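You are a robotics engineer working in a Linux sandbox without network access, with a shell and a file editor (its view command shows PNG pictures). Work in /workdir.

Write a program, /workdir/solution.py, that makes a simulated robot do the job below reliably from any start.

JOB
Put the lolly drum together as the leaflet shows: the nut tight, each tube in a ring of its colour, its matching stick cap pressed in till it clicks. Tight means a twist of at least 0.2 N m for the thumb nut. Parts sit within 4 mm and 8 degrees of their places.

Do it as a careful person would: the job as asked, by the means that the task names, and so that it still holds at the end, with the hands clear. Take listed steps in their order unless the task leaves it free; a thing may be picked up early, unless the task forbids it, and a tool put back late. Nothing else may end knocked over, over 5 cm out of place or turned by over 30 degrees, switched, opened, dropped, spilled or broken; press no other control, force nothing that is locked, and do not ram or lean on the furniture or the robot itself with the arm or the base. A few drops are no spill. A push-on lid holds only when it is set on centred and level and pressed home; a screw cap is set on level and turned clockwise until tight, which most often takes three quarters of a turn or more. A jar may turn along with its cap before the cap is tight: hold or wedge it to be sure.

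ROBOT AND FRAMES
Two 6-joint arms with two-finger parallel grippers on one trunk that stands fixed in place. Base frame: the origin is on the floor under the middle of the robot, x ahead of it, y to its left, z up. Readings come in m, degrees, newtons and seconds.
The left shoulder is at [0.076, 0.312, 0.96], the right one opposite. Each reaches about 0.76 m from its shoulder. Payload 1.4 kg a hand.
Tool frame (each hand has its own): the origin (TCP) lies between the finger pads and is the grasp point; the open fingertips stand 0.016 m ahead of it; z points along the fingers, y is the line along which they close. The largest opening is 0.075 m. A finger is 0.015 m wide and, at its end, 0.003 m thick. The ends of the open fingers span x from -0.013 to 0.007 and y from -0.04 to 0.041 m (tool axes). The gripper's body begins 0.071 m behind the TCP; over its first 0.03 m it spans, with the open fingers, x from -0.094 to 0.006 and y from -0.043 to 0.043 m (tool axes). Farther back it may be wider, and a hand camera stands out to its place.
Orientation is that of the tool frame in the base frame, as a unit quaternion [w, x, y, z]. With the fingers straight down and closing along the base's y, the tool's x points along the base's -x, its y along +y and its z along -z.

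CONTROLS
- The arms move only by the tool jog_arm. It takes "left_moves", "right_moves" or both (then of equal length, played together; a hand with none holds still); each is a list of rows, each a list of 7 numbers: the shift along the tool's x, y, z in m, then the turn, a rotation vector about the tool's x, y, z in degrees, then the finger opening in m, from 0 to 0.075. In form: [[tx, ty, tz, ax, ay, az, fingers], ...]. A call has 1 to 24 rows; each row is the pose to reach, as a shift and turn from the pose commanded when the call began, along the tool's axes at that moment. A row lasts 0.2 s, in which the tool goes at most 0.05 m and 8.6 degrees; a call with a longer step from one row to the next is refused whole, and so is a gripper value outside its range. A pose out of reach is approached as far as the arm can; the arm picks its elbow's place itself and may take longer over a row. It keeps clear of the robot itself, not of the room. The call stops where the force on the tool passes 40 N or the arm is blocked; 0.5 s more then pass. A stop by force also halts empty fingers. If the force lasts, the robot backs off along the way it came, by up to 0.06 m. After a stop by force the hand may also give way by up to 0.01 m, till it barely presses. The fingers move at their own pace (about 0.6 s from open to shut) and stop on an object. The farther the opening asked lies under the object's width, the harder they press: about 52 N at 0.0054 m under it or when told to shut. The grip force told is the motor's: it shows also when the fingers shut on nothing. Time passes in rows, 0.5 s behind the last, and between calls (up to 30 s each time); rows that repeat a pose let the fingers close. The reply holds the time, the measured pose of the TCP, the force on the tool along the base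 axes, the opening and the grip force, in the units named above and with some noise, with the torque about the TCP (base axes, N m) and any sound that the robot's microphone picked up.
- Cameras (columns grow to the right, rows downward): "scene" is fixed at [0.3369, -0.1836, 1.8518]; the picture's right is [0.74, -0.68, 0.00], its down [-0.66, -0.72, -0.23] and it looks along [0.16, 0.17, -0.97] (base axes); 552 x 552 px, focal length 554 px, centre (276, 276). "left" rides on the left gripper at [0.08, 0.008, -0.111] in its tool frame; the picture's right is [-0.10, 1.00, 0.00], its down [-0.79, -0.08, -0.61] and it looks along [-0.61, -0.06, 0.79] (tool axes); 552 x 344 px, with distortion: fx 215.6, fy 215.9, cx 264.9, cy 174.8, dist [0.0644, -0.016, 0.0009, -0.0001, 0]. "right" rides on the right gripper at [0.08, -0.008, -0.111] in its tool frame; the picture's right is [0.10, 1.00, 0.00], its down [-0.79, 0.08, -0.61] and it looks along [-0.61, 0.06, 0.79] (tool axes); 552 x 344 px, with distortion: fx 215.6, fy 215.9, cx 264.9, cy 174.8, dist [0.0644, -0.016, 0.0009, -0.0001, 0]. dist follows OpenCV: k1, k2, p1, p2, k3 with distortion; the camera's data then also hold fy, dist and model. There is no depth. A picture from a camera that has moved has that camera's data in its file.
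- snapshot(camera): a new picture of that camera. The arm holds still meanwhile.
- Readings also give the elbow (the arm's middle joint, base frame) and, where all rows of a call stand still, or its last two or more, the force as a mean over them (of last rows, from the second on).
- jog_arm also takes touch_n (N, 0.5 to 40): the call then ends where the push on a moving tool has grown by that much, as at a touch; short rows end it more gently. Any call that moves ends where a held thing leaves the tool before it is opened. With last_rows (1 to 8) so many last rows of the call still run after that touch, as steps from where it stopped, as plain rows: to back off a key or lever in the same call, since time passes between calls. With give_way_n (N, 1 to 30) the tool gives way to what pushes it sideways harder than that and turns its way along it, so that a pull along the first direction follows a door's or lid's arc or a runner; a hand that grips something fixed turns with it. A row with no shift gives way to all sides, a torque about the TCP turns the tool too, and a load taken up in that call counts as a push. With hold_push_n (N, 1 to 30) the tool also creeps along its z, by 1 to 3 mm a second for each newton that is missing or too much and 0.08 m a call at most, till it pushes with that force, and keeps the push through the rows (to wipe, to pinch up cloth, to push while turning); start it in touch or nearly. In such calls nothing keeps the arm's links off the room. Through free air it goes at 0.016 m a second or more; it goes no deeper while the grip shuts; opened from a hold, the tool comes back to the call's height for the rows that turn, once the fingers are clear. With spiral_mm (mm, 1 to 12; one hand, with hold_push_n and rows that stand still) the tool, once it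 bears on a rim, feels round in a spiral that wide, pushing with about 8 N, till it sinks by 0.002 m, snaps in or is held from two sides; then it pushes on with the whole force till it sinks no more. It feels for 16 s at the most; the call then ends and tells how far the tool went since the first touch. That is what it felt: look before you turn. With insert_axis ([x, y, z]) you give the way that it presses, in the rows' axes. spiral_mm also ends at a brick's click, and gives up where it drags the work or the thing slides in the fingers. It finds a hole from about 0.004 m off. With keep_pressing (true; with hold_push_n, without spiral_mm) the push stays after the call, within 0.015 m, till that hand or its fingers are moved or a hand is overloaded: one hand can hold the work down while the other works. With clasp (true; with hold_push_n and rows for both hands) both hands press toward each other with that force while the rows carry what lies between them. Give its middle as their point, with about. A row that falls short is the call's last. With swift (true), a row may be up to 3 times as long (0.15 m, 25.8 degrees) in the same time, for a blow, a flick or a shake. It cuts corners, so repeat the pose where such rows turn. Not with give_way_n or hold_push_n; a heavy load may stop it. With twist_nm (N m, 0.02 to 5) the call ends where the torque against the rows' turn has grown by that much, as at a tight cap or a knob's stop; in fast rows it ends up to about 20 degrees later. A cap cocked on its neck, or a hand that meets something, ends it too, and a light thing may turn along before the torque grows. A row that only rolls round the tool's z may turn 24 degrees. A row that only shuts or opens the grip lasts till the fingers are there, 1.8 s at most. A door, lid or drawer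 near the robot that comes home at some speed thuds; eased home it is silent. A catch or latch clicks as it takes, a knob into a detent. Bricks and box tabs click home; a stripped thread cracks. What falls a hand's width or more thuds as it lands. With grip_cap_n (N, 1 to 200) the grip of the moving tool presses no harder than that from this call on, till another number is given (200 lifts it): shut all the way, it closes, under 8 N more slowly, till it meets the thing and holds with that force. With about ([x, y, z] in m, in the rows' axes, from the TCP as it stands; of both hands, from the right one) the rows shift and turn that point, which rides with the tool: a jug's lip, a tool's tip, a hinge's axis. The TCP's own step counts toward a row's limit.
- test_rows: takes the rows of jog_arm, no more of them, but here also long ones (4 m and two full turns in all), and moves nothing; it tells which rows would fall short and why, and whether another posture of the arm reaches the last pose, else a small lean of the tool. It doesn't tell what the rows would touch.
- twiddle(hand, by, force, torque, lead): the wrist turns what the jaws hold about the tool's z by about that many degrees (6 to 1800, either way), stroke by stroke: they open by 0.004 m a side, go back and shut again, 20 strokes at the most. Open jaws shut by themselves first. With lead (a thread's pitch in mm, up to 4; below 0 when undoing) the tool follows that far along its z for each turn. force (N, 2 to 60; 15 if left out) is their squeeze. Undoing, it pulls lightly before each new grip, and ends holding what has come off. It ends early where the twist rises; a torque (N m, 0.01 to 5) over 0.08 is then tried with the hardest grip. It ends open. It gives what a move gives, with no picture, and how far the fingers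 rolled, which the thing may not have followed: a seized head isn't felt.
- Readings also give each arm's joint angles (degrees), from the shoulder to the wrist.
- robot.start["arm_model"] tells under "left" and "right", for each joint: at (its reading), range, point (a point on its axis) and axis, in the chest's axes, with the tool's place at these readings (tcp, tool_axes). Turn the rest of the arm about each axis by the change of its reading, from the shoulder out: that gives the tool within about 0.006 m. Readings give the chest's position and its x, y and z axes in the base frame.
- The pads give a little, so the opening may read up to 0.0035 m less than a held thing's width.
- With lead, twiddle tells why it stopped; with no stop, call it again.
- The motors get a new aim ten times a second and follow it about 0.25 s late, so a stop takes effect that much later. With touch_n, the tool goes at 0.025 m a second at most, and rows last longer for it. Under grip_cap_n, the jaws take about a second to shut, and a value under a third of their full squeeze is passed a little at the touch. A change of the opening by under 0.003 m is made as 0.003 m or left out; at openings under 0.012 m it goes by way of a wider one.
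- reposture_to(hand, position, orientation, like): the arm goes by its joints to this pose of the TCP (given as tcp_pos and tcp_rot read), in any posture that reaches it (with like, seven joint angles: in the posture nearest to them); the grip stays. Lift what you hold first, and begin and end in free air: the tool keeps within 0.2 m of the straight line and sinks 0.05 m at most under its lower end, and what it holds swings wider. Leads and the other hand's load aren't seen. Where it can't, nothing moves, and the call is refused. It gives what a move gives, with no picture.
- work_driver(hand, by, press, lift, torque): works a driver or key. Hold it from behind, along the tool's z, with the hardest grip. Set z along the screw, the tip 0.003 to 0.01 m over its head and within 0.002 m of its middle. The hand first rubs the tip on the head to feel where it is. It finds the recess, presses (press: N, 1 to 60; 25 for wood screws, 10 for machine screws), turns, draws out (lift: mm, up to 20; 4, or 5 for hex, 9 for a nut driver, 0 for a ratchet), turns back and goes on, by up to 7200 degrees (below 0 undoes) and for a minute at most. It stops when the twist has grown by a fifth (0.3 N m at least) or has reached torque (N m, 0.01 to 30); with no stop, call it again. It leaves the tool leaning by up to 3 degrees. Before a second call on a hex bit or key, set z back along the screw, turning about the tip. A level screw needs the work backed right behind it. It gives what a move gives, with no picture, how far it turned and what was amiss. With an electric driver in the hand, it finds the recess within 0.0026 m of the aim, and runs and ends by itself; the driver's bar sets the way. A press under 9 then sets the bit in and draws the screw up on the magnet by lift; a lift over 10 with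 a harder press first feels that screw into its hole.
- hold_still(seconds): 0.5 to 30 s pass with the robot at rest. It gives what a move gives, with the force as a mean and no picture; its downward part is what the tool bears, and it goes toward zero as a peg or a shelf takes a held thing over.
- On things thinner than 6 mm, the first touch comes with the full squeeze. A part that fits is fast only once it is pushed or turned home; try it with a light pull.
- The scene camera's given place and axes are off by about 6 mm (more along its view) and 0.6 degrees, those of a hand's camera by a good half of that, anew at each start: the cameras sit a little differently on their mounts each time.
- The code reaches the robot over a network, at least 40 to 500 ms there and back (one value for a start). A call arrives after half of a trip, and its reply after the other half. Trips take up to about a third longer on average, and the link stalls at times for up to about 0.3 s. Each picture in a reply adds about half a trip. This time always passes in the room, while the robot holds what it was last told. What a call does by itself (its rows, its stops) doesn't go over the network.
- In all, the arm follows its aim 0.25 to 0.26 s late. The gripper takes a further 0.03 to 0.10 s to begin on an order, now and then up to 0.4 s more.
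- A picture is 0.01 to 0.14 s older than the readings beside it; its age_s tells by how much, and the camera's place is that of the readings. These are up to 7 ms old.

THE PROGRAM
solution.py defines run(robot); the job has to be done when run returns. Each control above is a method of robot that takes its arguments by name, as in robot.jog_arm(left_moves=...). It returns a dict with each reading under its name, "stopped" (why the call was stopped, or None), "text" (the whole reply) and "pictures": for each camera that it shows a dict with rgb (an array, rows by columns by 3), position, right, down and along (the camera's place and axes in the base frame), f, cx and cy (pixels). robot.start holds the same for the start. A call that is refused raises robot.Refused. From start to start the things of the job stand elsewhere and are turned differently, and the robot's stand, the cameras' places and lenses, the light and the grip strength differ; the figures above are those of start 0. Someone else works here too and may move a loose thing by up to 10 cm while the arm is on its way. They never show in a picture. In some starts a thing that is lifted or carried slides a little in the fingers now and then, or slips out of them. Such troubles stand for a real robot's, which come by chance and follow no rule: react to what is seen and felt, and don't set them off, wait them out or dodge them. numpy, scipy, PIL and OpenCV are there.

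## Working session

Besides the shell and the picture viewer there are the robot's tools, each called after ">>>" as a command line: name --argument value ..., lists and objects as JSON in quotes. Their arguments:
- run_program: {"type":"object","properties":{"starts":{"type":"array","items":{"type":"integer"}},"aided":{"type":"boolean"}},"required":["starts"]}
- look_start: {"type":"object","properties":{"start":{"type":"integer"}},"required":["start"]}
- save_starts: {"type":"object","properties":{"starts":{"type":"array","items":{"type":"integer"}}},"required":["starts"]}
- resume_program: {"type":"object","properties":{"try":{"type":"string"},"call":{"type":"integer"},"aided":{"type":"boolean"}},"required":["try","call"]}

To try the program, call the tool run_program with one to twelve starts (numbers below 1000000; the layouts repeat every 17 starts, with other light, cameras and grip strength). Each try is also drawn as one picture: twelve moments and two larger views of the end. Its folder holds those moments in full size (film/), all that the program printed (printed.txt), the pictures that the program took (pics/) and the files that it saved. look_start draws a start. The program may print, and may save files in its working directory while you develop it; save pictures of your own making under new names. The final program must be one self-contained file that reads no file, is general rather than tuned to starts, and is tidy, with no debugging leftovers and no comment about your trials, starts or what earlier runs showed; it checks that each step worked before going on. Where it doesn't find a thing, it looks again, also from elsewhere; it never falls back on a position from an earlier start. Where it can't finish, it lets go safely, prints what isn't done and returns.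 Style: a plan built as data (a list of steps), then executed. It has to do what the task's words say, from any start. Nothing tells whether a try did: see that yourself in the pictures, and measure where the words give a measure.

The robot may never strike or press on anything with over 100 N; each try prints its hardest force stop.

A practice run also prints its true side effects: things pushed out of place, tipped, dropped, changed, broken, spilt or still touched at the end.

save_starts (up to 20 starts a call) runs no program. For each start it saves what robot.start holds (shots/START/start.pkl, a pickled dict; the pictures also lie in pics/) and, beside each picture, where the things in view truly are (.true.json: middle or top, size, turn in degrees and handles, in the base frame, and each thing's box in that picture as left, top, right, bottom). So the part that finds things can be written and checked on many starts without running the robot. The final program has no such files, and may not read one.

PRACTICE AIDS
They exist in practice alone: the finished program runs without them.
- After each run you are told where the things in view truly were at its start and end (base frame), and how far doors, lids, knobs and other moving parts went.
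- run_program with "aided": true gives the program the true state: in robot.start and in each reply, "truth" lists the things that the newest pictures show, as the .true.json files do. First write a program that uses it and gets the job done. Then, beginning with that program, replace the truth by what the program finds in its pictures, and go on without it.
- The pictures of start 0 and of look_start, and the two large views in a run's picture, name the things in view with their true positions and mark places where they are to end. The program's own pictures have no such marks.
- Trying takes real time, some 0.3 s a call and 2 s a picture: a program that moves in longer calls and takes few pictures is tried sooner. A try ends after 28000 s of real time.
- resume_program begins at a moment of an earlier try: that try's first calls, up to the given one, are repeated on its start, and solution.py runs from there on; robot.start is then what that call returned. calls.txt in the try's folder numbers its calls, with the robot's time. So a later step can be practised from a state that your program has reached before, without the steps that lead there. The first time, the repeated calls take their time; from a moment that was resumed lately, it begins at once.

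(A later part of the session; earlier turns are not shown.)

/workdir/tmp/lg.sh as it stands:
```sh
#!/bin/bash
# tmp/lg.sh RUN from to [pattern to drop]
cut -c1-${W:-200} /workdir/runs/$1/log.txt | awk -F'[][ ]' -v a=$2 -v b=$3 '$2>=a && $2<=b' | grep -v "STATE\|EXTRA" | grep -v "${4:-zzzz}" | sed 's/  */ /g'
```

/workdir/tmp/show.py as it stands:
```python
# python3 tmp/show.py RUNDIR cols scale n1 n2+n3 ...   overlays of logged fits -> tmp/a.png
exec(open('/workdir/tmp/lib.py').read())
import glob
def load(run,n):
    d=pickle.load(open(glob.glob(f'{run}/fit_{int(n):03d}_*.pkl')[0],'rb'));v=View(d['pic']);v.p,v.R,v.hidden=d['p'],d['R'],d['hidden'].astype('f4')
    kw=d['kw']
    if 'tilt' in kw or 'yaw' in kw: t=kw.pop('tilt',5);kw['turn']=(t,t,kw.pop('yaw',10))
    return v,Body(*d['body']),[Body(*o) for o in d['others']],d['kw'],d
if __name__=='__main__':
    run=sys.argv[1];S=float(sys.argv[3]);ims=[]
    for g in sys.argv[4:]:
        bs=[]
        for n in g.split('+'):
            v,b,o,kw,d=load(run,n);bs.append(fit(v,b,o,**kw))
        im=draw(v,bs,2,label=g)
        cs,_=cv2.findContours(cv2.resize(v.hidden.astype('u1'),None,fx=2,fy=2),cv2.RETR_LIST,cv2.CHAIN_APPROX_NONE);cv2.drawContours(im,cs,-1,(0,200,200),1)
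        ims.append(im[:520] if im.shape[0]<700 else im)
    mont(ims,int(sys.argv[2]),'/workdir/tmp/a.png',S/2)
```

>>> run_program --starts '[16,21,22,24,25,26,27,28,29,30,31,32]' --aided true

```text
start 16: the program ran to its end; ended at 989 s after 590 calls; force stops 0; side effects: none; picture: runs/020_start16/film.png
truly, at the start (base frame, m): lolly drum middle [0.597, 0.048, 0.787], turned -96.0 degrees; drum plate middle [0.634, 0.328, 0.734], turned -90.0 degrees; red lolly tube middle [0.498, -0.154, 0.774], turned -91.0 degrees; green lolly tube middle [0.434, -0.153, 0.774], turned -91.0 degrees; orange lolly tube middle [0.497, -0.218, 0.774], turned -91.0 degrees; red lolly tube middle [0.432, -0.281, 0.774], turned -91.0 degrees; green lolly tube middle [0.496, -0.282, 0.774], turned -91.0 degrees; orange lolly tube middle [0.433, -0.217, 0.774], turned -91.0 degrees; thumb nut middle [0.446, -0.031, 0.728], turned -110.0 degrees; red stick cap middle [0.43, 0.215, 0.771], turned -93.0 degrees; green stick cap middle [0.486, 0.212, 0.771], turned -93.0 degrees; orange stick cap middle [0.435, 0.323, 0.771], turned -93.0 degrees; red stick cap middle [0.489, 0.266, 0.771], turned -93.0 degrees; green stick cap middle [0.433, 0.269, 0.771], turned -93.0 degrees; orange stick cap middle [0.491, 0.32, 0.771], turned -93.0 degrees; stick holder middle [0.461, 0.268, 0.747], turned -93.0 degrees
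truly, at the end (base frame, m): lolly drum middle [0.474, -0.002, 0.787], turned -99.0 degrees; drum plate middle [0.474, -0.002, 0.826], turned -98.0 degrees; red lolly tube middle [0.465, -0.069, 0.792], turned -100.0 degrees; green lolly tube middle [0.526, -0.044, 0.792], turned -99.0 degrees; orange lolly tube middle [0.414, -0.028, 0.792], turned -63.0 degrees; red lolly tube middle [0.483, 0.063, 0.792], turned -53.0 degrees; green lolly tube middle [0.422, 0.037, 0.792], turned -28.0 degrees; orange lolly tube middle [0.536, 0.023, 0.792], turned -100.0 degrees; thumb nut middle [0.474, -0.002, 0.848], turned -131.0 degrees; red stick cap middle [0.465, -0.069, 0.828], turned -119.0 degrees; green stick cap middle [0.422, 0.037, 0.828], turned -111.0 degrees; orange stick cap middle [0.536, 0.023, 0.828], turned -130.0 degrees; red stick cap middle [0.483, 0.063, 0.828], turned -119.0 degrees; green stick cap middle [0.526, -0.044, 0.828], turned -99.0 degrees; orange stick cap middle [0.414, -0.028, 0.828], turned -139.0 degrees; stick holder middle [0.462, 0.268, 0.747], turned -92.0 degrees
Trying to put the plate on the post: a part has slipped out of the left hand.
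The lolly drum is put together.

start 21: the program ran to its end; ended at 1018 s after 613 calls; force stops 0; side effects: none; picture: runs/020_start21/film.png
truly, at the start (base frame, m): lolly drum middle [0.596, 0.031, 0.787], turned -92.0 degrees; drum plate middle [0.666, 0.283, 0.734], turned -92.0 degrees; red lolly tube middle [0.522, -0.158, 0.774], turned -96.0 degrees; green lolly tube middle [0.458, -0.151, 0.774], turned -96.0 degrees; orange lolly tube middle [0.515, -0.221, 0.774], turned -96.0 degrees; red lolly tube middle [0.444, -0.278, 0.774], turned -96.0 degrees; green lolly tube middle [0.508, -0.285, 0.774], turned -96.0 degrees; orange lolly tube middle [0.451, -0.215, 0.774], turned -96.0 degrees; thumb nut middle [0.425, 0.033, 0.728], turned -69.0 degrees; red stick cap middle [0.451, 0.213, 0.771], turned -88.0 degrees; green stick cap middle [0.507, 0.215, 0.771], turned -88.0 degrees; orange stick cap middle [0.448, 0.321, 0.771], turned -88.0 degrees; red stick cap middle [0.506, 0.269, 0.771], turned -88.0 degrees; green stick cap middle [0.45, 0.267, 0.771], turned -88.0 degrees; orange stick cap middle [0.504, 0.323, 0.771], turned -88.0 degrees; stick holder middle [0.478, 0.268, 0.747], turned -88.0 degrees
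truly, at the end (base frame, m): lolly drum middle [0.476, -0.012, 0.787], turned -94.0 degrees; drum plate middle [0.476, -0.012, 0.826], turned -93.0 degrees; red lolly tube middle [0.473, -0.078, 0.792], turned -98.0 degrees; green lolly tube middle [0.532, -0.048, 0.792], turned -103.0 degrees; orange lolly tube middle [0.416, -0.041, 0.792], turned -71.0 degrees; red lolly tube middle [0.48, 0.053, 0.792], turned -58.0 degrees; green lolly tube middle [0.42, 0.024, 0.792], turned -78.0 degrees; orange lolly tube middle [0.536, 0.018, 0.792], turned -106.0 degrees; thumb nut middle [0.476, -0.012, 0.848], turned -171.0 degrees; red stick cap middle [0.473, -0.078, 0.828], turned -118.0 degrees; green stick cap middle [0.42, 0.024, 0.828], turned -113.0 degrees; orange stick cap middle [0.536, 0.018, 0.828], turned -122.0 degrees; red stick cap middle [0.48, 0.053, 0.828], turned -77.0 degrees; green stick cap middle [0.532, -0.048, 0.828], turned -128.0 degrees; orange stick cap middle [0.416, -0.041, 0.828], turned -106.0 degrees; stick holder middle [0.477, 0.268, 0.747], turned -88.0 degrees
The lolly drum is put together.

start 22: the program ran to its end; ended at 870 s after 579 calls; force stops 0; side effects: none; picture: runs/020_start22/film.png
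truly, at the start (base frame, m): lolly drum middle [0.568, 0.042, 0.787], turned -89.0 degrees; drum plate middle [0.658, 0.266, 0.734], turned -88.0 degrees; red lolly tube middle [0.512, -0.151, 0.774], turned -73.0 degrees; green lolly tube middle [0.451, -0.17, 0.774], turned -73.0 degrees; orange lolly tube middle [0.531, -0.213, 0.774], turned -73.0 degrees; red lolly tube middle [0.489, -0.293, 0.774], turned -73.0 degrees; green lolly tube middle [0.55, -0.274, 0.774], turned -73.0 degrees; orange lolly tube middle [0.47, -0.231, 0.774], turned -73.0 degrees; thumb nut middle [0.432, 0.05, 0.728], turned -114.0 degrees; red stick cap middle [0.433, 0.2, 0.771], turned -103.0 degrees; green stick cap middle [0.488, 0.187, 0.771], turned -103.0 degrees; orange stick cap middle [0.458, 0.305, 0.771], turned -103.0 degrees; red stick cap middle [0.5, 0.24, 0.771], turned -103.0 degrees; green stick cap middle [0.446, 0.253, 0.771], turned -103.0 degrees; orange stick cap middle [0.513, 0.292, 0.771], turned -103.0 degrees; stick holder middle [0.473, 0.246, 0.747], turned -103.0 degrees
truly, at the end (base frame, m): lolly drum middle [0.475, -0.003, 0.787], turned -92.0 degrees; drum plate middle [0.475, -0.004, 0.826], turned -90.0 degrees; red lolly tube middle [0.477, -0.069, 0.792], turned -97.0 degrees; green lolly tube middle [0.534, -0.036, 0.792], turned -70.0 degrees; orange lolly tube middle [0.419, -0.037, 0.792], turned -48.0 degrees; red lolly tube middle [0.476, 0.063, 0.792], turned -33.0 degrees; green lolly tube middle [0.418, 0.028, 0.792], turned -25.0 degrees; orange lolly tube middle [0.533, 0.029, 0.792], turned -7.0 degrees; thumb nut middle [0.475, -0.003, 0.848], turned -171.0 degrees; red stick cap middle [0.477, -0.069, 0.828], turned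 -122.0 degrees; green stick cap middle [0.418, 0.028, 0.828], turned -128.0 degrees; orange stick cap middle [0.533, 0.029, 0.828], turned -133.0 degrees; red stick cap middle [0.476, 0.063, 0.828], turned -97.0 degrees; green stick cap middle [0.534, -0.036, 0.828], turned -132.0 degrees; orange stick cap middle [0.419, -0.037, 0.828], turned -122.0 degrees; stick holder middle [0.474, 0.247, 0.747], turned -103.0 degrees
The lolly drum is put together.

start 24: the program ran to its end; ended at 949 s after 567 calls; force stops 0; side effects: none; picture: runs/020_start24/film.png
truly, at the start (base frame, m): lolly drum middle [0.589, 0.055, 0.787], turned -84.0 degrees; drum plate middle [0.664, 0.293, 0.734], turned -89.0 degrees; red lolly tube middle [0.531, -0.14, 0.774], turned -71.0 degrees; green lolly tube middle [0.471, -0.16, 0.774], turned -71.0 degrees; orange lolly tube middle [0.552, -0.2, 0.774], turned -71.0 degrees; red lolly tube middle [0.512, -0.281, 0.774], turned -71.0 degrees; green lolly tube middle [0.572, -0.261, 0.774], turned -71.0 degrees; orange lolly tube middle [0.491, -0.221, 0.774], turned -71.0 degrees; thumb nut middle [0.424, 0.028, 0.728], turned -70.0 degrees; red stick cap middle [0.441, 0.219, 0.771], turned -100.0 degrees; green stick cap middle [0.496, 0.21, 0.771], turned -100.0 degrees; orange stick cap middle [0.46, 0.326, 0.771], turned -100.0 degrees; red stick cap middle [0.506, 0.263, 0.771], turned -100.0 degrees; green stick cap middle [0.45, 0.273, 0.771], turned -100.0 degrees; orange stick cap middle [0.515, 0.316, 0.771], turned -100.0 degrees; stick holder middle [0.478, 0.268, 0.747], turned -100.0 degrees
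truly, at the end (base frame, m): lolly drum middle [0.475, -0.008, 0.787], turned -84.0 degrees; drum plate middle [0.475, -0.007, 0.826], turned -82.0 degrees; red lolly tube middle [0.485, -0.072, 0.792], turned -87.0 degrees; green lolly tube middle [0.537, -0.032, 0.792], turned -68.0 degrees; orange lolly tube middle [0.423, -0.047, 0.792], turned -47.0 degrees; red lolly tube middle [0.466, 0.059, 0.792], turned -25.0 degrees; green lolly tube middle [0.412, 0.017, 0.792], turned -28.0 degrees; orange lolly tube middle [0.527, 0.033, 0.792], turned -7.0 degrees; thumb nut middle [0.475, -0.008, 0.848], turned -84.0 degrees; red stick cap middle [0.485, -0.072, 0.828], turned -118.0 degrees; green stick cap middle [0.412, 0.017, 0.828], turned -128.0 degrees; orange stick cap middle [0.527, 0.033, 0.828], turned -137.0 degrees; red stick cap middle [0.466, 0.059, 0.828], turned -168.0 degrees; green stick cap middle [0.537, -0.032, 0.828], turned -129.0 degrees; orange stick cap middle [0.423, -0.047, 0.828], turned 178.0 degrees; stick holder middle [0.478, 0.268, 0.747], turned -100.0 degrees
The lolly drum is put together.

start 25: the program ran to its end; ended at 599 s after 334 calls; force stops 1, the hardest at 40 N; side effects: none; picture: runs/020_start25/film.png
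truly, at the start (base frame, m): lolly drum middle [0.593, 0.045, 0.787], turned -102.0 degrees; drum plate middle [0.661, 0.301, 0.734], turned -91.0 degrees; red lolly tube middle [0.504, -0.136, 0.774], turned -69.0 degrees; green lolly tube middle [0.444, -0.159, 0.774], turned -69.0 degrees; orange lolly tube middle [0.527, -0.196, 0.774], turned -69.0 degrees; red lolly tube middle [0.49, -0.279, 0.774], turned -69.0 degrees; green lolly tube middle [0.55, -0.256, 0.774], turned -69.0 degrees; orange lolly tube middle [0.467, -0.219, 0.774], turned -69.0 degrees; thumb nut middle [0.431, 0.062, 0.728], turned -74.0 degrees; red stick cap middle [0.443, 0.209, 0.771], turned -95.0 degrees; green stick cap middle [0.499, 0.204, 0.771], turned -95.0 degrees; orange stick cap middle [0.452, 0.317, 0.771], turned -95.0 degrees; red stick cap middle [0.503, 0.258, 0.771], turned -95.0 degrees; green stick cap middle [0.447, 0.263, 0.771], turned -95.0 degrees; orange stick cap middle [0.508, 0.312, 0.771], turned -95.0 degrees; stick holder middle [0.475, 0.261, 0.747], turned -95.0 degrees
truly, at the end (base frame, m): lolly drum middle [0.472, 0.029, 0.787], turned -103.0 degrees; drum plate middle [0.471, 0.029, 0.826], turned -103.0 degrees; red lolly tube middle [0.524, -0.133, 0.774], turned -65.0 degrees; green lolly tube middle [0.466, -0.16, 0.774], turned -65.0 degrees; orange lolly tube middle [0.551, -0.191, 0.774], turned -64.0 degrees; red lolly tube middle [0.486, 0.094, 0.792], turned -29.0 degrees; green lolly tube middle [0.579, -0.249, 0.774], turned -65.0 degrees; orange lolly tube middle [0.534, 0.049, 0.792], turned 0.0 degrees; thumb nut middle [0.472, 0.029, 0.848], turned -131.0 degrees; red stick cap middle [0.443, 0.209, 0.771], turned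 -96.0 degrees; green stick cap middle [0.499, 0.203, 0.771], turned -96.0 degrees; orange stick cap middle [0.454, 0.316, 0.771], turned -95.0 degrees; red stick cap middle [0.504, 0.257, 0.771], turned -96.0 degrees; green stick cap middle [0.448, 0.262, 0.771], turned -96.0 degrees; orange stick cap middle [0.51, 0.31, 0.771], turned -115.0 degrees; stick holder middle [0.476, 0.26, 0.747], turned -96.0 degrees
Trying to put tube 3 in a ring of its colour: a thing does not show where it was expected.
Trying to put tube 3 in a ring of its colour: a thing does not show where it was expected.
Trying to put tube 3 in a ring of its colour: a thing does not show where it was expected.
Trying to put tube 3 in a ring of its colour: the part has slid in the fingers.
Trying to put tube 3 in a ring of its colour: the right arm cannot reach.
Not done: put tube 3 in a ring of its colour; put tube 4 in a ring of its colour; put tube 5 in a ring of its colour; put tube 6 in a ring of its colour; press stick cap 1 into a tube of its colour; press stick cap 2 into a tube of its colour; press stick cap 3 into a tube of its colour; press stick cap 4 into a tube of its colour; press stick cap 5 into a tube of its colour; press stick cap 6 into a tube of its colour.

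start 26: the program ran to its end; ended at 910 s after 559 calls; force stops 0; side effects: none; picture: runs/020_start26/film.png
truly, at the start (base frame, m): lolly drum middle [0.592, 0.046, 0.787], turned -85.0 degrees; drum plate middle [0.653, 0.272, 0.734], turned -91.0 degrees; red lolly tube middle [0.58, -0.181, 0.774], turned -106.0 degrees; green lolly tube middle [0.519, -0.163, 0.774], turned -106.0 degrees; orange lolly tube middle [0.563, -0.242, 0.774], turned -106.0 degrees; red lolly tube middle [0.484, -0.287, 0.774], turned -106.0 degrees; green lolly tube middle [0.546, -0.304, 0.774], turned -106.0 degrees; orange lolly tube middle [0.501, -0.225, 0.774], turned -106.0 degrees; thumb nut middle [0.45, 0.122, 0.728], turned -110.0 degrees; red stick cap middle [0.431, 0.223, 0.771], turned -94.0 degrees; green stick cap middle [0.487, 0.218, 0.771], turned -94.0 degrees; orange stick cap middle [0.44, 0.33, 0.771], turned -94.0 degrees; red stick cap middle [0.492, 0.272, 0.771], turned -94.0 degrees; green stick cap middle [0.436, 0.276, 0.771], turned -94.0 degrees; orange stick cap middle [0.496, 0.326, 0.771], turned -94.0 degrees; stick holder middle [0.464, 0.274, 0.747], turned -94.0 degrees
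truly, at the end (base frame, m): lolly drum middle [0.471, -0.004, 0.787], turned -88.0 degrees; drum plate middle [0.471, -0.004, 0.826], turned -86.0 degrees; red lolly tube middle [0.475, -0.07, 0.792], turned -84.0 degrees; green lolly tube middle [0.53, -0.034, 0.792], turned -89.0 degrees; orange lolly tube middle [0.416, -0.042, 0.792], turned -72.0 degrees; red lolly tube middle [0.467, 0.061, 0.792], turned -66.0 degrees; green lolly tube middle [0.411, 0.025, 0.792], turned -79.0 degrees; orange lolly tube middle [0.526, 0.033, 0.792], turned -96.0 degrees; thumb nut middle [0.471, -0.004, 0.848], turned -143.0 degrees; red stick cap middle [0.475, -0.07, 0.828], turned -119.0 degrees; green stick cap middle [0.411, 0.025, 0.828], turned -122.0 degrees; orange stick cap middle [0.526, 0.033, 0.828], turned -130.0 degrees; red stick cap middle [0.467, 0.061, 0.828], turned -153.0 degrees; green stick cap middle [0.53, -0.034, 0.828], turned -133.0 degrees; orange stick cap middle [0.416, -0.042, 0.828], turned -165.0 degrees; stick holder middle [0.463, 0.274, 0.747], turned -95.0 degrees
The lolly drum is put together.

start 27: the program ran to its end; ended at 928 s after 576 calls; force stops 0; side effects: none; picture: runs/020_start27/film.png
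truly, at the start (base frame, m): lolly drum middle [0.57, 0.054, 0.787], turned -92.0 degrees; drum plate middle [0.654, 0.296, 0.734], turned -83.0 degrees; red lolly tube middle [0.589, -0.159, 0.774], turned -87.0 degrees; green lolly tube middle [0.525, -0.162, 0.774], turned -87.0 degrees; orange lolly tube middle [0.592, -0.223, 0.774], turned -87.0 degrees; red lolly tube middle [0.532, -0.29, 0.774], turned -87.0 degrees; green lolly tube middle [0.596, -0.287, 0.774], turned -87.0 degrees; orange lolly tube middle [0.529, -0.226, 0.774], turned -87.0 degrees; thumb nut middle [0.435, -0.006, 0.728], turned -63.0 degrees; red stick cap middle [0.441, 0.211, 0.771], turned -94.0 degrees; green stick cap middle [0.497, 0.207, 0.771], turned -94.0 degrees; orange stick cap middle [0.448, 0.318, 0.771], turned -94.0 degrees; red stick cap middle [0.5, 0.261, 0.771], turned -94.0 degrees; green stick cap middle [0.445, 0.265, 0.771], turned -94.0 degrees; orange stick cap middle [0.504, 0.315, 0.771], turned -94.0 degrees; stick holder middle [0.472, 0.263, 0.747], turned -94.0 degrees
truly, at the end (base frame, m): lolly drum middle [0.478, -0.004, 0.787], turned -91.0 degrees; drum plate middle [0.477, -0.004, 0.826], turned -91.0 degrees; red lolly tube middle [0.477, -0.071, 0.792], turned -79.0 degrees; green lolly tube middle [0.535, -0.038, 0.792], turned -89.0 degrees; orange lolly tube middle [0.42, -0.036, 0.792], turned -61.0 degrees; red lolly tube middle [0.479, 0.061, 0.792], turned -40.0 degrees; green lolly tube middle [0.421, 0.03, 0.792], turned -32.0 degrees; orange lolly tube middle [0.536, 0.028, 0.792], turned -95.0 degrees; thumb nut middle [0.478, -0.004, 0.848], turned -137.0 degrees; red stick cap middle [0.477, -0.071, 0.828], turned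 -119.0 degrees; green stick cap middle [0.421, 0.03, 0.828], turned -116.0 degrees; orange stick cap middle [0.536, 0.028, 0.828], turned -126.0 degrees; red stick cap middle [0.479, 0.061, 0.828], turned -87.0 degrees; green stick cap middle [0.535, -0.038, 0.828], turned -124.0 degrees; orange stick cap middle [0.42, -0.036, 0.828], turned 178.0 degrees; stick holder middle [0.472, 0.263, 0.747], turned -94.0 degrees
The lolly drum is put together.

start 28: the program ran to its end; ended at 987 s after 628 calls; force stops 0; side effects: none; picture: runs/020_start28/film.png
truly, at the start (base frame, m): lolly drum middle [0.599, 0.051, 0.787], turned -85.0 degrees; drum plate middle [0.671, 0.319, 0.734], turned -98.0 degrees; red lolly tube middle [0.559, -0.161, 0.774], turned -76.0 degrees; green lolly tube middle [0.497, -0.177, 0.774], turned -76.0 degrees; orange lolly tube middle [0.575, -0.223, 0.774], turned -76.0 degrees; red lolly tube middle [0.529, -0.301, 0.774], turned -76.0 degrees; green lolly tube middle [0.591, -0.285, 0.774], turned -76.0 degrees; orange lolly tube middle [0.513, -0.239, 0.774], turned -76.0 degrees; thumb nut middle [0.434, 0.046, 0.728], turned -113.0 degrees; red stick cap middle [0.42, 0.21, 0.771], turned -91.0 degrees; green stick cap middle [0.476, 0.209, 0.771], turned -91.0 degrees; orange stick cap middle [0.423, 0.318, 0.771], turned -91.0 degrees; red stick cap middle [0.477, 0.263, 0.771], turned -91.0 degrees; green stick cap middle [0.421, 0.264, 0.771], turned -91.0 degrees; orange stick cap middle [0.479, 0.317, 0.771], turned -91.0 degrees; stick holder middle [0.449, 0.264, 0.747], turned -91.0 degrees
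truly, at the end (base frame, m): lolly drum middle [0.479, -0.002, 0.787], turned -86.0 degrees; drum plate middle [0.478, -0.002, 0.826], turned -85.0 degrees; red lolly tube middle [0.484, -0.068, 0.792], turned -51.0 degrees; green lolly tube middle [0.539, -0.031, 0.792], turned -70.0 degrees; orange lolly tube middle [0.425, -0.041, 0.792], turned -45.0 degrees; red lolly tube middle [0.473, 0.064, 0.792], turned -26.0 degrees; green lolly tube middle [0.419, 0.027, 0.792], turned -59.0 degrees; orange lolly tube middle [0.533, 0.034, 0.792], turned -10.0 degrees; thumb nut middle [0.479, -0.002, 0.848], turned -137.0 degrees; red stick cap middle [0.484, -0.068, 0.828], turned -113.0 degrees; green stick cap middle [0.419, 0.027, 0.828], turned -111.0 degrees; orange stick cap middle [0.533, 0.034, 0.828], turned -127.0 degrees; red stick cap middle [0.473, 0.064, 0.828], turned -85.0 degrees; green stick cap middle [0.539, -0.031, 0.828], turned -120.0 degrees; orange stick cap middle [0.425, -0.041, 0.828], turned -109.0 degrees; stick holder middle [0.449, 0.264, 0.747], turned -91.0 degrees
Trying to put tube 4 in a ring of its colour: a part has slipped out of the right hand.
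Trying to put tube 5 in a ring of its colour: a part has slipped out of the right hand.
The lolly drum is put together.

start 29: the program ran to its end; ended at 905 s after 617 calls; force stops 0; side effects: none; picture: runs/020_start29/film.png
truly, at the start (base frame, m): lolly drum middle [0.61, 0.057, 0.787], turned -84.0 degrees; drum plate middle [0.66, 0.315, 0.734], turned -102.0 degrees; red lolly tube middle [0.511, -0.135, 0.774], turned -66.0 degrees; green lolly tube middle [0.452, -0.161, 0.774], turned -66.0 degrees; orange lolly tube middle [0.537, -0.194, 0.774], turned -66.0 degrees; red lolly tube middle [0.505, -0.278, 0.774], turned -66.0 degrees; green lolly tube middle [0.563, -0.252, 0.774], turned -66.0 degrees; orange lolly tube middle [0.478, -0.22, 0.774], turned -66.0 degrees; thumb nut middle [0.469, 0.003, 0.728], turned -93.0 degrees; red stick cap middle [0.446, 0.222, 0.771], turned -83.0 degrees; green stick cap middle [0.502, 0.229, 0.771], turned -83.0 degrees; orange stick cap middle [0.433, 0.329, 0.771], turned -83.0 degrees; red stick cap middle [0.495, 0.283, 0.771], turned -83.0 degrees; green stick cap middle [0.439, 0.276, 0.771], turned -83.0 degrees; orange stick cap middle [0.488, 0.336, 0.771], turned -83.0 degrees; stick holder middle [0.467, 0.279, 0.747], turned -83.0 degrees
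truly, at the end (base frame, m): lolly drum middle [0.483, 0.004, 0.787], turned -77.0 degrees; drum plate middle [0.483, 0.004, 0.826], turned -78.0 degrees; red lolly tube middle [0.496, -0.061, 0.792], turned -36.0 degrees; green lolly tube middle [0.546, -0.016, 0.792], turned -84.0 degrees; orange lolly tube middle [0.434, -0.04, 0.792], turned -40.0 degrees; red lolly tube middle [0.469, 0.068, 0.792], turned -14.0 degrees; green lolly tube middle [0.419, 0.024, 0.792], turned -15.0 degrees; orange lolly tube middle [0.533, 0.047, 0.792], turned 1.0 degrees; thumb nut middle [0.483, 0.004, 0.848], turned 61.0 degrees; red stick cap middle [0.496, -0.061, 0.828], turned -108.0 degrees; green stick cap middle [0.419, 0.024, 0.828], turned -111.0 degrees; orange stick cap middle [0.533, 0.047, 0.828], turned -116.0 degrees; red stick cap middle [0.469, 0.068, 0.828], turned -108.0 degrees; green stick cap middle [0.546, -0.016, 0.828], turned -60.0 degrees; orange stick cap middle [0.434, -0.04, 0.828], turned -129.0 degrees; stick holder middle [0.467, 0.279, 0.747], turned -83.0 degrees
The lolly drum is put together.

start 30: the program ran to its end; ended at 850 s after 529 calls; force stops 0; side effects: none; picture: runs/020_start30/film.png
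truly, at the start (base frame, m): lolly drum middle [0.594, 0.057, 0.787], turned -90.0 degrees; drum plate middle [0.669, 0.297, 0.734], turned -95.0 degrees; red lolly tube middle [0.527, -0.165, 0.774], turned -104.0 degrees; green lolly tube middle [0.465, -0.149, 0.774], turned -104.0 degrees; orange lolly tube middle [0.511, -0.227, 0.774], turned -104.0 degrees; red lolly tube middle [0.433, -0.273, 0.774], turned -104.0 degrees; green lolly tube middle [0.495, -0.289, 0.774], turned -104.0 degrees; orange lolly tube middle [0.449, -0.211, 0.774], turned -104.0 degrees; thumb nut middle [0.443, -0.041, 0.728], turned -95.0 degrees; red stick cap middle [0.448, 0.249, 0.771], turned -94.0 degrees; green stick cap middle [0.504, 0.245, 0.771], turned -94.0 degrees; orange stick cap middle [0.456, 0.357, 0.771], turned -94.0 degrees; red stick cap middle [0.508, 0.299, 0.771], turned -94.0 degrees; green stick cap middle [0.452, 0.303, 0.771], turned -94.0 degrees; orange stick cap middle [0.512, 0.353, 0.771], turned -94.0 degrees; stick holder middle [0.48, 0.301, 0.747], turned -94.0 degrees
truly, at the end (base frame, m): lolly drum middle [0.47, 0.005, 0.787], turned -94.0 degrees; drum plate middle [0.47, 0.005, 0.826], turned -91.0 degrees; red lolly tube middle [0.468, -0.062, 0.792], turned -97.0 degrees; green lolly tube middle [0.527, -0.03, 0.792], turned -93.0 degrees; orange lolly tube middle [0.413, -0.027, 0.792], turned -77.0 degrees; red lolly tube middle [0.472, 0.071, 0.792], turned -69.0 degrees; green lolly tube middle [0.415, 0.039, 0.792], turned -75.0 degrees; orange lolly tube middle [0.528, 0.036, 0.792], turned -95.0 degrees; thumb nut middle [0.47, 0.005, 0.848], turned -113.0 degrees; red stick cap middle [0.468, -0.062, 0.828], turned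 -128.0 degrees; green stick cap middle [0.415, 0.039, 0.828], turned -124.0 degrees; orange stick cap middle [0.528, 0.036, 0.828], turned -134.0 degrees; red stick cap middle [0.472, 0.071, 0.828], turned -165.0 degrees; green stick cap middle [0.527, -0.03, 0.828], turned -133.0 degrees; orange stick cap middle [0.413, -0.027, 0.828], turned 180.0 degrees; stick holder middle [0.48, 0.302, 0.747], turned -94.0 degrees
The lolly drum is put together.

start 31: the program ran to its end; ended at 835 s after 472 calls; force stops 1, the hardest at 40 N; side effects: none; picture: runs/020_start31/film.png
truly, at the start (base frame, m): lolly drum middle [0.602, 0.047, 0.787], turned -79.0 degrees; drum plate middle [0.656, 0.281, 0.734], turned -92.0 degrees; red lolly tube middle [0.535, -0.121, 0.774], turned -94.0 degrees; green lolly tube middle [0.471, -0.117, 0.774], turned -94.0 degrees; orange lolly tube middle [0.531, -0.185, 0.774], turned -94.0 degrees; red lolly tube middle [0.463, -0.245, 0.774], turned -94.0 degrees; green lolly tube middle [0.527, -0.249, 0.774], turned -94.0 degrees; orange lolly tube middle [0.467, -0.181, 0.774], turned -94.0 degrees; thumb nut middle [0.429, -0.029, 0.728], turned -85.0 degrees; red stick cap middle [0.441, 0.247, 0.771], turned -99.0 degrees; green stick cap middle [0.496, 0.239, 0.771], turned -99.0 degrees; orange stick cap middle [0.457, 0.354, 0.771], turned -99.0 degrees; red stick cap middle [0.504, 0.292, 0.771], turned -99.0 degrees; green stick cap middle [0.449, 0.301, 0.771], turned -99.0 degrees; orange stick cap middle [0.512, 0.346, 0.771], turned -99.0 degrees; stick holder middle [0.476, 0.297, 0.747], turned -99.0 degrees
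truly, at the end (base frame, m): lolly drum middle [0.47, 0.047, 0.787], turned -80.0 degrees; drum plate middle [0.469, 0.048, 0.826], turned -80.0 degrees; red lolly tube middle [0.535, -0.121, 0.774], turned -94.0 degrees; green lolly tube middle [0.495, -0.067, 0.736], turned -86.0 degrees; orange lolly tube middle [0.531, -0.185, 0.774], turned -94.0 degrees; red lolly tube middle [0.463, -0.245, 0.774], turned -94.0 degrees; green lolly tube middle [0.527, -0.249, 0.774], turned -94.0 degrees; orange lolly tube middle [0.52, 0.09, 0.792], turned -101.0 degrees; thumb nut middle [0.47, 0.047, 0.848], turned -94.0 degrees; red stick cap middle [0.443, 0.288, 0.771], turned -94.0 degrees; green stick cap middle [0.498, 0.282, 0.771], turned -75.0 degrees; orange stick cap middle [0.457, 0.395, 0.771], turned -93.0 degrees; red stick cap middle [0.505, 0.335, 0.771], turned -95.0 degrees; green stick cap middle [0.45, 0.342, 0.771], turned -92.0 degrees; orange stick cap middle [0.512, 0.389, 0.771], turned -91.0 degrees; stick holder middle [0.477, 0.338, 0.747], turned -97.0 degrees
Trying to put tube 2 in a ring of its colour: a part has slipped out of the right hand.
Trying to put tube 2 in a ring of its colour: the part has slid in the fingers.
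Trying to put tube 2 in a ring of its colour: the left arm met something on its way.
Trying to put tube 2 in a ring of its colour: the part has slid in the fingers.
Trying to put tube 2 in a ring of its colour: the part has slid in the fingers.
Not done: put tube 2 in a ring of its colour; put tube 3 in a ring of its colour; put tube 4 in a ring of its colour; put tube 5 in a ring of its colour; put tube 6 in a ring of its colour; press stick cap 1 into a tube of its colour; press stick cap 2 into a tube of its colour; press stick cap 3 into a tube of its colour; press stick cap 4 into a tube of its colour; press stick cap 5 into a tube of its colour; press stick cap 6 into a tube of its colour.

start 32: the program ran to its end; ended at 894 s after 545 calls; force stops 0; side effects: none; picture: runs/020_start32/film.png
truly, at the start (base frame, m): lolly drum middle [0.591, 0.039, 0.787], turned -91.0 degrees; drum plate middle [0.673, 0.268, 0.734], turned -97.0 degrees; red lolly tube middle [0.576, -0.195, 0.774], turned -120.0 degrees; green lolly tube middle [0.521, -0.163, 0.774], turned -120.0 degrees; orange lolly tube middle [0.544, -0.251, 0.774], turned -120.0 degrees; red lolly tube middle [0.457, -0.274, 0.774], turned -120.0 degrees; green lolly tube middle [0.512, -0.306, 0.774], turned -120.0 degrees; orange lolly tube middle [0.489, -0.219, 0.774], turned -120.0 degrees; thumb nut middle [0.458, 0.038, 0.728], turned -89.0 degrees; red stick cap middle [0.453, 0.255, 0.771], turned -87.0 degrees; green stick cap middle [0.509, 0.258, 0.771], turned -87.0 degrees; orange stick cap middle [0.447, 0.363, 0.771], turned -87.0 degrees; red stick cap middle [0.506, 0.312, 0.771], turned -87.0 degrees; green stick cap middle [0.45, 0.309,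 0.771], turned -87.0 degrees; orange stick cap middle [0.503, 0.366, 0.771], turned -87.0 degrees; stick holder middle [0.478, 0.311, 0.747], turned -87.0 degrees
truly, at the end (base frame, m): lolly drum middle [0.476, -0.003, 0.787], turned -79.0 degrees; drum plate middle [0.476, -0.003, 0.826], turned -79.0 degrees; red lolly tube middle [0.487, -0.068, 0.792], turned -103.0 degrees; green lolly tube middle [0.414, 0.019, 0.792], turned -91.0 degrees; orange lolly tube middle [0.426, -0.047, 0.792], turned -88.0 degrees; red lolly tube middle [0.463, 0.062, 0.792], turned -69.0 degrees; green lolly tube middle [0.537, -0.025, 0.792], turned -99.0 degrees; orange lolly tube middle [0.527, 0.039, 0.792], turned -105.0 degrees; thumb nut middle [0.476, -0.003, 0.848], turned -147.0 degrees; red stick cap middle [0.487, -0.068, 0.828], turned -121.0 degrees; green stick cap middle [0.414, 0.019, 0.828], turned -120.0 degrees; orange stick cap middle [0.527, 0.039, 0.828], turned -130.0 degrees; red stick cap middle [0.463, 0.062, 0.828], turned -166.0 degrees; green stick cap middle [0.537, -0.025, 0.828], turned -116.0 degrees; orange stick cap middle [0.426, -0.047, 0.828], turned -87.0 degrees; stick holder middle [0.478, 0.311, 0.747], turned -87.0 degrees
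The lolly drum is put together.
```

```bash
cd /workdir && python3 tmp/sum.py 020
```

```text
## 16 snaps 6 F 22f,10r,19p,19f,14r,19p cap -0.0 0.5 0.3 0.1 0.7 -0.1 | tube 0.3 0.5 0.5 0.8 0.8 1.0 | landings 13 | strokes 17 tw 10 7 31 76 gap -0.2
     15/s1:STOP  8 left: held thing left tool ; 15/s1:{'heard': 'thud'} ; 15/s1:a part has slipped out of @fit_plate>travel>move>follow>send ; 403/s12:STOP  6 left: arm was blocked hand on s
## 21 snaps 6 F 10f,10r,10p,19f,12r,25p cap 0.1 -0.2 0.4 -0.3 0.4 -0.8 | tube 0.7 0.4 0.7 0.7 0.5 1.0 | landings 17 | strokes 18 tw 6 8 9 46 gap -0.3
## 22 snaps 6 F 28f,12r,19p,19f,22r,12p cap -0.0 -0.4 0.8 0.5 0.3 -0.3 | tube 0.2 0.5 0.6 0.5 0.9 0.9 | landings 13 | strokes 16 tw 10 6 9 58 gap -0.8
     368/s12:STOP  6 left: arm was blocked hand on s ; 369/s12:STOP  6 left: arm was blocked hand on s ; 370/s12:STOP  10 left: arm was blocked hand on 
## 24 snaps 6 F 12f,16r,25p,12f,19r,16p cap 0.4 0.0 0.5 -0.5 -0.1 -0.8 | tube -0.4 0.6 0.8 0.7 0.2 0.8 | landings 14 | strokes 16 tw 8 7 8 49 gap -0.8
     slid s9@330(5.1,-0.6,-1.1;5.3)
## 25 snaps 0 F  cap | tube 0.5 0.7 | landings 4 | strokes 14 tw 9 10 26 82 gap -0.4
     254/s8:a thing does not show wher@set_tube>bring>fetch>locate ; 267/s8:a thing does not show wher@set_tube>bring>fetch>grasp>locate ; 278/s8:STOP  4 right: force on tool passed its ; 279/s8:a thing does not show wher@set_tube>bring>fetch>grasp>locate ; 301:from side [11.4 23.3 5. ] 16.2 0.73 T [ -1.3 -31. 81. ] tilt 1 ; 313/s8:the part has slid in the f@set_tube>insert>line_up ; 320/s8:the right arm cannot reach@set_tube>bring>approach>choose
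     slid s8@313(2.7,8.2,5.9;3.7)
## 26 snaps 6 F 14p,22f,16r,14p,10f,25r cap -0.1 -0.1 0.5 0.6 0.3 -0.9 | tube 0.7 -0.3 0.5 0.6 0.4 0.6 | landings 14 | strokes 15 tw 6 5 8 44 gap -0.9
## 27 snaps 6 F 25p,10f,12r,8p,19f,16r cap 0.4 0.5 0.5 0.3 0.8 -0.3 | tube 0.6 -0.2 0.4 0.8 0.6 1.0 | landings 15 | strokes 16 tw 3 10 11 63 gap -0.3
     382/s12:STOP  6 left: arm was blocked
## 28 snaps 6 F 25p,16f,8r,19p,8f,12r cap 0.1 -0.2 0.9 1.6 -0.1 -0.4 | tube 0.3 0.4 0.5 0.9 -0.1 0.2 | landings 14 | strokes 17 tw 3 8 33 79 gap -0.4
     310/s9:STOP  8 right: held thing left tool ; 310/s9:a part has slipped out of @set_tube>bring>fetch>lift>move>follow>send ; 332:from side [-0.9 -0.5 -1.3] 0.4 0.72 T [-21.8 -23.3 77. ] tilt 0 ; 351/s10:STOP  6 right: held thing left tool ; 351/s10:a part has slipped out of @set_tube>bring>fetch>lift>move>follow>send ; 372:from side [-0.9 -0.5 -1.4] 1.0 0.72 T [-12.2 -25.9 75. ] tilt 0 ; 395:from side [-0.3 -5.1 0.3] 1.9 0.82 T [-24.9 -19.1 68. ] tilt 0 ; 439/s12:STOP  6 left: arm was blocked ; 440/s12:STOP  8 left: arm was blocked
     slid s11@393(1.4,1.8,9.7;0.9) s13@455(2.9,-1.6,3.6;1.5)
## 29 snaps 6 F 16r,14p,8f,22r,16p,22f cap 0.1 -0.0 0.6 1.8 0.0 -0.2 | tube 0.3 0.1 -0.4 -0.5 -0.4 0.8 | landings 13 | strokes 18 tw 4 9 20 60 gap -0.8
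## 30 snaps 6 F 22f,14r,25p,16f,16r,14p cap 0.3 0.4 0.7 1.5 0.5 1.1 | tube 0.5 -0.3 0.2 0.9 0.3 0.7 | landings 13 | strokes 15 tw 6 9 17 70 gap -0.6
## 31 snaps 0 F  cap | tube 0.2 | landings 3 | strokes 14 tw 5 9 21 83 gap -1.3
     275/s7:STOP  6 right: held thing left tool ; 275/s7:a part has slipped out of @set_tube>bring>fetch>lift>move>follow>send ; 301:from side [ 8.5 -9.7 1.6] 6.2 0.53 T [48.5 -9. 78. ] tilt 3 ; 313/s7:the part has slid in the f@set_tube>insert>line_up ; 325:from side [0. 0. 0.] 1.2 0.0 T [-32.6 -33.4 73. ] tilt 10 ; 326/s7:STOP  4 left: force on tool passed its  ; 326/s7:the left arm met something@e>bring>approach>sight_from_side>park>travel ; 338:from side [1.4 0.2 3.9] 4.7 0.77 T [-31. -7.4 70. ] tilt 9 ; 414/s7:the part has slid in the f@set_tube>insert>line_up ; 424:from side [4.9 3.9 0.5] 10.2 0.55 T [21.5 21. 37. ] tilt 14 ; 456/s7:the part has slid in the f@set_tube>insert>line_up
     slid s7@313(-1.1,13.1,5.5;5.5)
## 32 snaps 6 F 16f,19r,14p,16f,16r,12p cap -0.3 -0.3 0.8 0.7 -1.0 -0.4 | tube -0.5 0.1 0.5 -0.1 0.7 1.1 | landings 13 | strokes 17 tw 10 10 41 79 gap -0.7
```

```bash
cd /workdir && W=150 tmp/lg.sh 020_start25 245 334; cat tmp/show2.py | head -40
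```

```text
[245 445s] lowered 21.4 19.6 [-2. -1.8 -0.1]
[246 445s] fit 87 steel 19 seen 300 sup 0.94 moved [-0.7 -0.2 -0.3] turn [ 0.1 -0.1 -0. ]
[246 445s] fit 88 red 4 seen 108 sup 0.77 moved [0.8 0.7 0.7] turn [ 0.5 -0.4 0. ]
[246 445s] in hand [-1.2 -0. 0. ] 1.9
[246 445s] landed [ -0.9 -1.1 -14.8] T [ 0.2 -0.3 22. ] tilt 2
[247 447s] down [-2.4 0.6 1.5] [-2.7 -3. 3.2]
[251 452s] fit 89 steel 22 seen 359 sup 0.89 moved [-0.4 1.3 0.9] turn [ 0.1 -0. 0.1]
[251 452s] fit 90 red 3 seen 73 sup 0.96 moved [-0.1 0. 0.7] turn [ 0. -0. 0.]
[251 452s] tube sits [-0.1 0. 0.7] T [ 0.2 0.7 -34. ] tilt 0
[251 452s] ===== 8 set_tube 0.0
[251 452s] choose right [527. -16.6 835.3] [46. 31. 30.] lack 10.9 ahead 31
[251 452s] choose right [ 441.1 -161.3 813.2] [30. 20. 30.] lack 0.0 ahead 20
[254 455s] fit 91 red 14 seen 0 sup 0.00 moved [0. 0. 0.] turn [0. 0. 0.]
[254 455s] fit 92 red 14 seen 0 sup 0.00 moved [0. 0. 0.] turn [0. 0. 0.]
[254 455s] TROUBLE a thing does not show where it was expected @ set_tube>bring>fetch>locate
[255 455s] ===== 8 set_tube 20.0
[261 463s] survey plate [470. 40. 720.] -104 0.76
[261 463s] survey tubes [ 495.4 -197.9 720. ] -70 0.56
[261 463s] survey caps [470. 274. 720.] -93 0.74
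[261 463s] choose right [517.8 -5.5 833.9] [49. 55. 30.] lack 12.3 ahead 33
[261 463s] choose right [ 443.6 -148.5 817. ] [30. 44. 30.] lack 0.0 ahead 22
[265 470s] fit 93 red 14 seen 379 sup 0.85 moved [16.7 -7.3 4.8] turn [ 1. -1.9 3.5]
[267 472s] fit 94 green 3 seen 0 sup 0.00 moved [0. 0. 0.] turn [0. 0. 0.]
[267 472s] fit 95 green 3 seen 0 sup 0.00 moved [0. 0. 0.] turn [0. 0. 0.]
[267 472s] TROUBLE a thing does not show where it was expected @ set_tube>bring>fetch>grasp>locate
[268 472s] ===== 8 set_tube -20.0
[273 480s] survey plate [470. 40. 720.] -104 0.75
[273 480s] survey tubes [ 494.9 -197. 720. ] -70 0.67
[273 480s] survey caps [470. 274. 720.] -93 0.74
[273 480s] choose right [517.8 -5.5 833.9] [47. 10. 28.] lack 12.5 ahead 33
[273 480s] choose right [ 442.7 -148.1 817. ] [28. -1. 28.] lack 0.0 ahead 22
[277 488s] fit 96 red 14 seen 309 sup 0.45 moved [ -2. -10.3 -0.2] turn [-0.6 3.1 4. ]
[277 488s] fit 97 red 14 seen 309 sup 0.45 moved [ -2. -10.3 -0.2] turn [-0.6 3.1 4. ]
[278 491s] STOP stopped in row 4 (right hand): the force on the tool passed its limit at 40 N (the readings are from after the stop); the commanded po
[279 491s] fit 98 green 3 seen 0 sup 0.00 moved [0. 0. 0.] turn [0. 0. 0.]
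[279 491s] fit 99 green 3 seen 0 sup 0.00 moved [0. 0. 0.] turn [0. 0. 0.]
[279 491s] TROUBLE a thing does not show where it was expected @ set_tube>bring>fetch>grasp>locate
[280 491s] ===== 8 set_tube 35.0
[285 504s] survey plate [470. 40. 720.] -104 0.74
[285 504s] survey tubes [ 521.9 -194.6 720. ] -66 0.78
[285 504s] survey caps [470. 274. 720.] -93 0.74
[285 504s] choose right [517.8 -5.5 833.9] [50. 48. 30.] lack 12.3 ahead 33
[285 504s] choose right [ 466.4 -149.4 817. ] [30. 58. 30.] lack 0.0 ahead 20
[288 514s] fit 100 red 14 seen 365 sup 0.88 moved [ 6.4 -6. -0.6] turn [ 0.1 -1. 3.1]
[290 516s] fit 101 green 3 seen 121 sup 0.72 moved [ 0.8 -2.1 -0.7] turn [ 0.2 -0. 0. ]
[294 522s] shut [0.1 0.1 0.6] 0.0328 [-1.5 -0.7 1. ]
[296 528s] choose right [517.8 -5.5 833.9] [50. 70. 31.] lack 12.3 ahead 33
[298 531s] fit 102 steel 22 seen 401 sup 0.91 moved [ 1.8 -11.2 -0.1] turn [ 0.5 -0.3 3.2]
[298 531s] fit 103 green 4 seen 151 sup 0.84 moved [1.3 1.2 0.2] turn [ 0.7 -1. -0. ]
[298 531s] in hand [-1.5 -0.8 0.6] 1.5
[301 539s] fit 104 steel 22 seen 369 sup 0.92 moved [-0.8 1. 3.8] turn [-1.5 0.4 -1.6]
[301 539s] fit 105 green 4 seen 42 sup 0.63 moved [ 9.3 0.9 -6.1] turn [-0.1 2.5 -0. ]
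[301 539s] fit 106 green 4 seen 40 sup 0.61 moved [ 8. 0.6 -2.2] turn [-0.1 2. -0. ]
[301 539s] fit 107 green 4 seen 27 sup 0.31 moved [-3.8 -0.1 -2.4] turn [-0.1 1.4 -0. ]
[301 539s] fit 108 green 4 seen 44 sup 0.73 moved [3.2 0.1 0.9] turn [-0.3 5.2 -0. ]
[301 539s] fit 109 green 4 seen 27 sup 0.32 moved [ 0.2 0.1 -3.3] turn [-0. 1.1 0. ]
[301 539s] from side [11.4 23.3 5. ] 16.2 0.73 T [ -1.3 -31. 81. ] tilt 1
[313 552s] fit 110 steel 22 seen 455 sup 0.86 moved [ 2.3 -4. -0.1] turn [-0.5 0.5 -0.3]
[313 552s] fit 111 green 4 seen 70 sup 0.45 moved [-7. 1.8 -7.5] turn [-0.7 0.4 0. ]
[313 552s] fit 112 green 4 seen 61 sup 0.38 moved [-6.9 1.3 -7.4] turn [-0.9 0.4 0. ]
[313 552s] in hand [2.7 8.2 5.9] 3.7
[313 552s] off [-8.3 9. 1.6] [-8.7 8.8] T [-14.3 -6. 45. ] tilt 13
[313 552s] TROUBLE the part has slid in the fingers @ set_tube>insert>line_up
[314 552s] ===== 8 set_tube -35.0
[319 564s] survey plate [470. 40. 720.] -101 0.75
[319 564s] survey tubes [ 521.3 -192.9 720. ] -66 0.77
[319 564s] survey caps [470. 274. 720.] -93 0.73
[320 570s] TROUBLE the right arm cannot reach @ set_tube>bring>approach>choose
# python3 tmp/show2.py cols scale run:n1+n2 ...
exec(open('/workdir/tmp/show.py').read().split("if __name__")[0])
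ims=[]
for g in sys.argv[3:]:
    run,ns=g.split(':');bs=[]
    for n in ns.split('+'):
        v,b,o,kw,d=load('/workdir/runs/'+run.replace('_','_start'),n);bs.append(fit(v,b,o,**kw))
    im=draw(v,bs,2,label=g)
    cs,_=cv2.findContours(cv2.resize(v.hidden.astype('u1'),None,fx=2,fy=2),cv2.RETR_LIST,cv2.CHAIN_APPROX_NONE);cv2.drawContours(im,cs,-1,(0,200,200),1)
    ims.append(im[:520] if im.shape[0]<700 else im)
mont(ims,int(sys.argv[1]),'/workdir/tmp/a.png',float(sys.argv[2])/2)
```

View /workdir/runs/020_start25/film.png

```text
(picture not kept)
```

```bash
cd /workdir && python3 tmp/show2.py 2 1.0 020_25:91 020_25:93 020_25:94 020_25:96 020_25:98 020_25:100; sed -n '250,282p' runs/020_start25/calls.txt | cut -c1-160
```

```text
250 452.0 s jog_arm
251 452.1 s snapshot
252 454.6 s jog_arm
253 455.5 s jog_arm
254 455.6 s snapshot
255 455.9 s snapshot
256 457.0 s hold_still
257 457.9 s jog_arm
258 460.1 s jog_arm
259 461.0 s jog_arm
260 463.4 s jog_arm
261 463.6 s snapshot
262 468.3 s jog_arm
263 469.2 s jog_arm
264 470.6 s jog_arm
265 470.7 s snapshot
266 472.0 s jog_arm
267 472.1 s snapshot
268 472.4 s snapshot
269 473.6 s hold_still
270 477.8 s jog_arm
271 478.6 s jog_arm
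272 480.6 s jog_arm
273 480.7 s snapshot
274 485.4 s jog_arm
275 486.5 s jog_arm
276 488.9 s jog_arm
277 489.1 s snapshot
278 491.2 s jog_arm
279 491.3 s snapshot
280 491.6 s snapshot
281 492.8 s hold_still
282 497.1 s jog_arm
```

View /workdir/tmp/a.png

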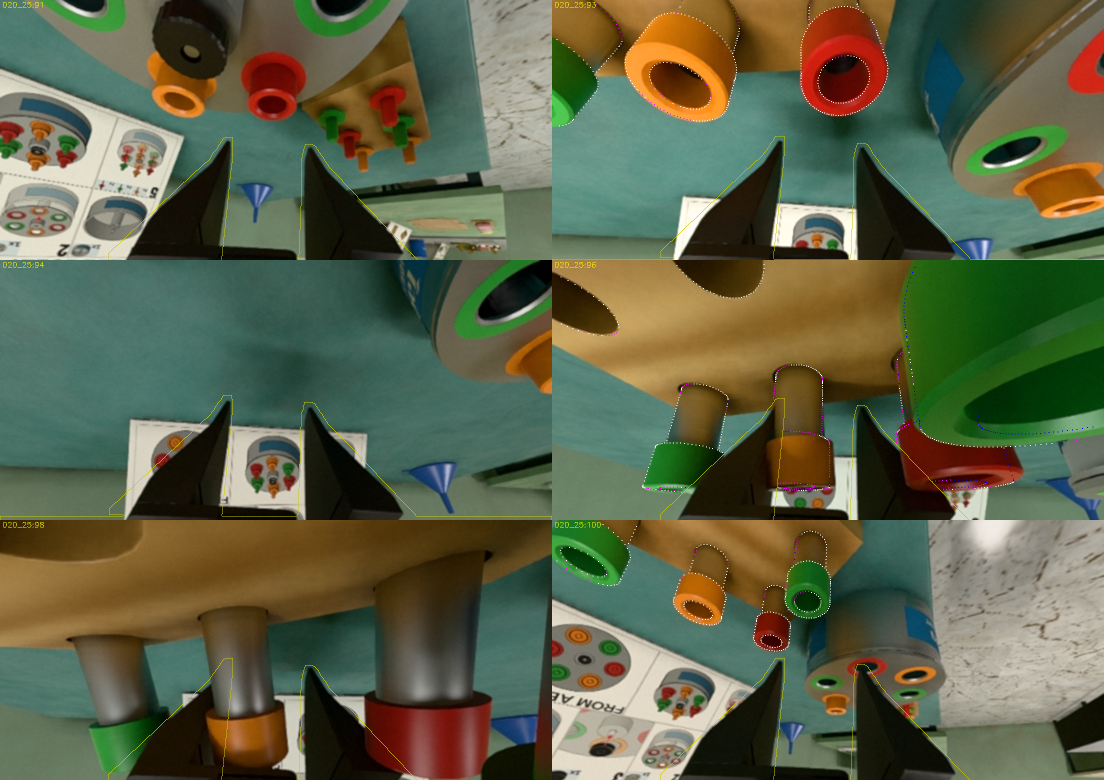

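```bash
cd /workdir && ls runs/020_start25 | grep -v "fit_\|state_" ; python3 - <<'E'
import pickle,glob,numpy as np
np.set_printoptions(precision=3,suppress=True)
for n in (89,91,93,94,96,98,100):
    f=glob.glob(f'/workdir/runs/020_start25/fit_{n:03d}_*')[0]
    d=pickle.load(open(f,'rb'))
    print(n,f[-11:],d['p'],d['R'][:,2],d['pic']['position'],d['body'][1])
E
```

```text
calls.txt
film
film.png
log.txt
pics
printed.txt
solution.py
89 089_251.pkl [ 0.402 -0.002  0.934] [ 0.655  0.68  -0.331] [0.4   0.001 0.934] [0.477 0.025 0.813]
91 091_254.pkl [ 0.402 -0.001  0.935] [ 0.655  0.679 -0.332] [0.4   0.001 0.934] [ 0.495 -0.208  0.716]
93 093_265.pkl [ 0.466 -0.169  0.903] [ 0.789  0.334 -0.516] [ 0.465 -0.165  0.902] [ 0.495 -0.198  0.72 ]
94 094_267.pkl [ 0.492 -0.161  0.912] [ 0.781  0.287 -0.554] [ 0.488 -0.159  0.907] [ 0.454 -0.161  0.736]
96 096_277.pkl [ 0.425 -0.193  0.837] [ 0.91   0.095 -0.403] [ 0.422 -0.191  0.831] [ 0.495 -0.197  0.72 ]
98 098_279.pkl [ 0.496 -0.185  0.819] [ 0.948  0.165 -0.273] [ 0.496 -0.182  0.821] [ 0.44  -0.161  0.725]
100 100_288.pkl [ 0.399 -0.269  0.943] [ 0.432  0.829 -0.354] [ 0.397 -0.268  0.943] [ 0.522 -0.195  0.72 ]
```

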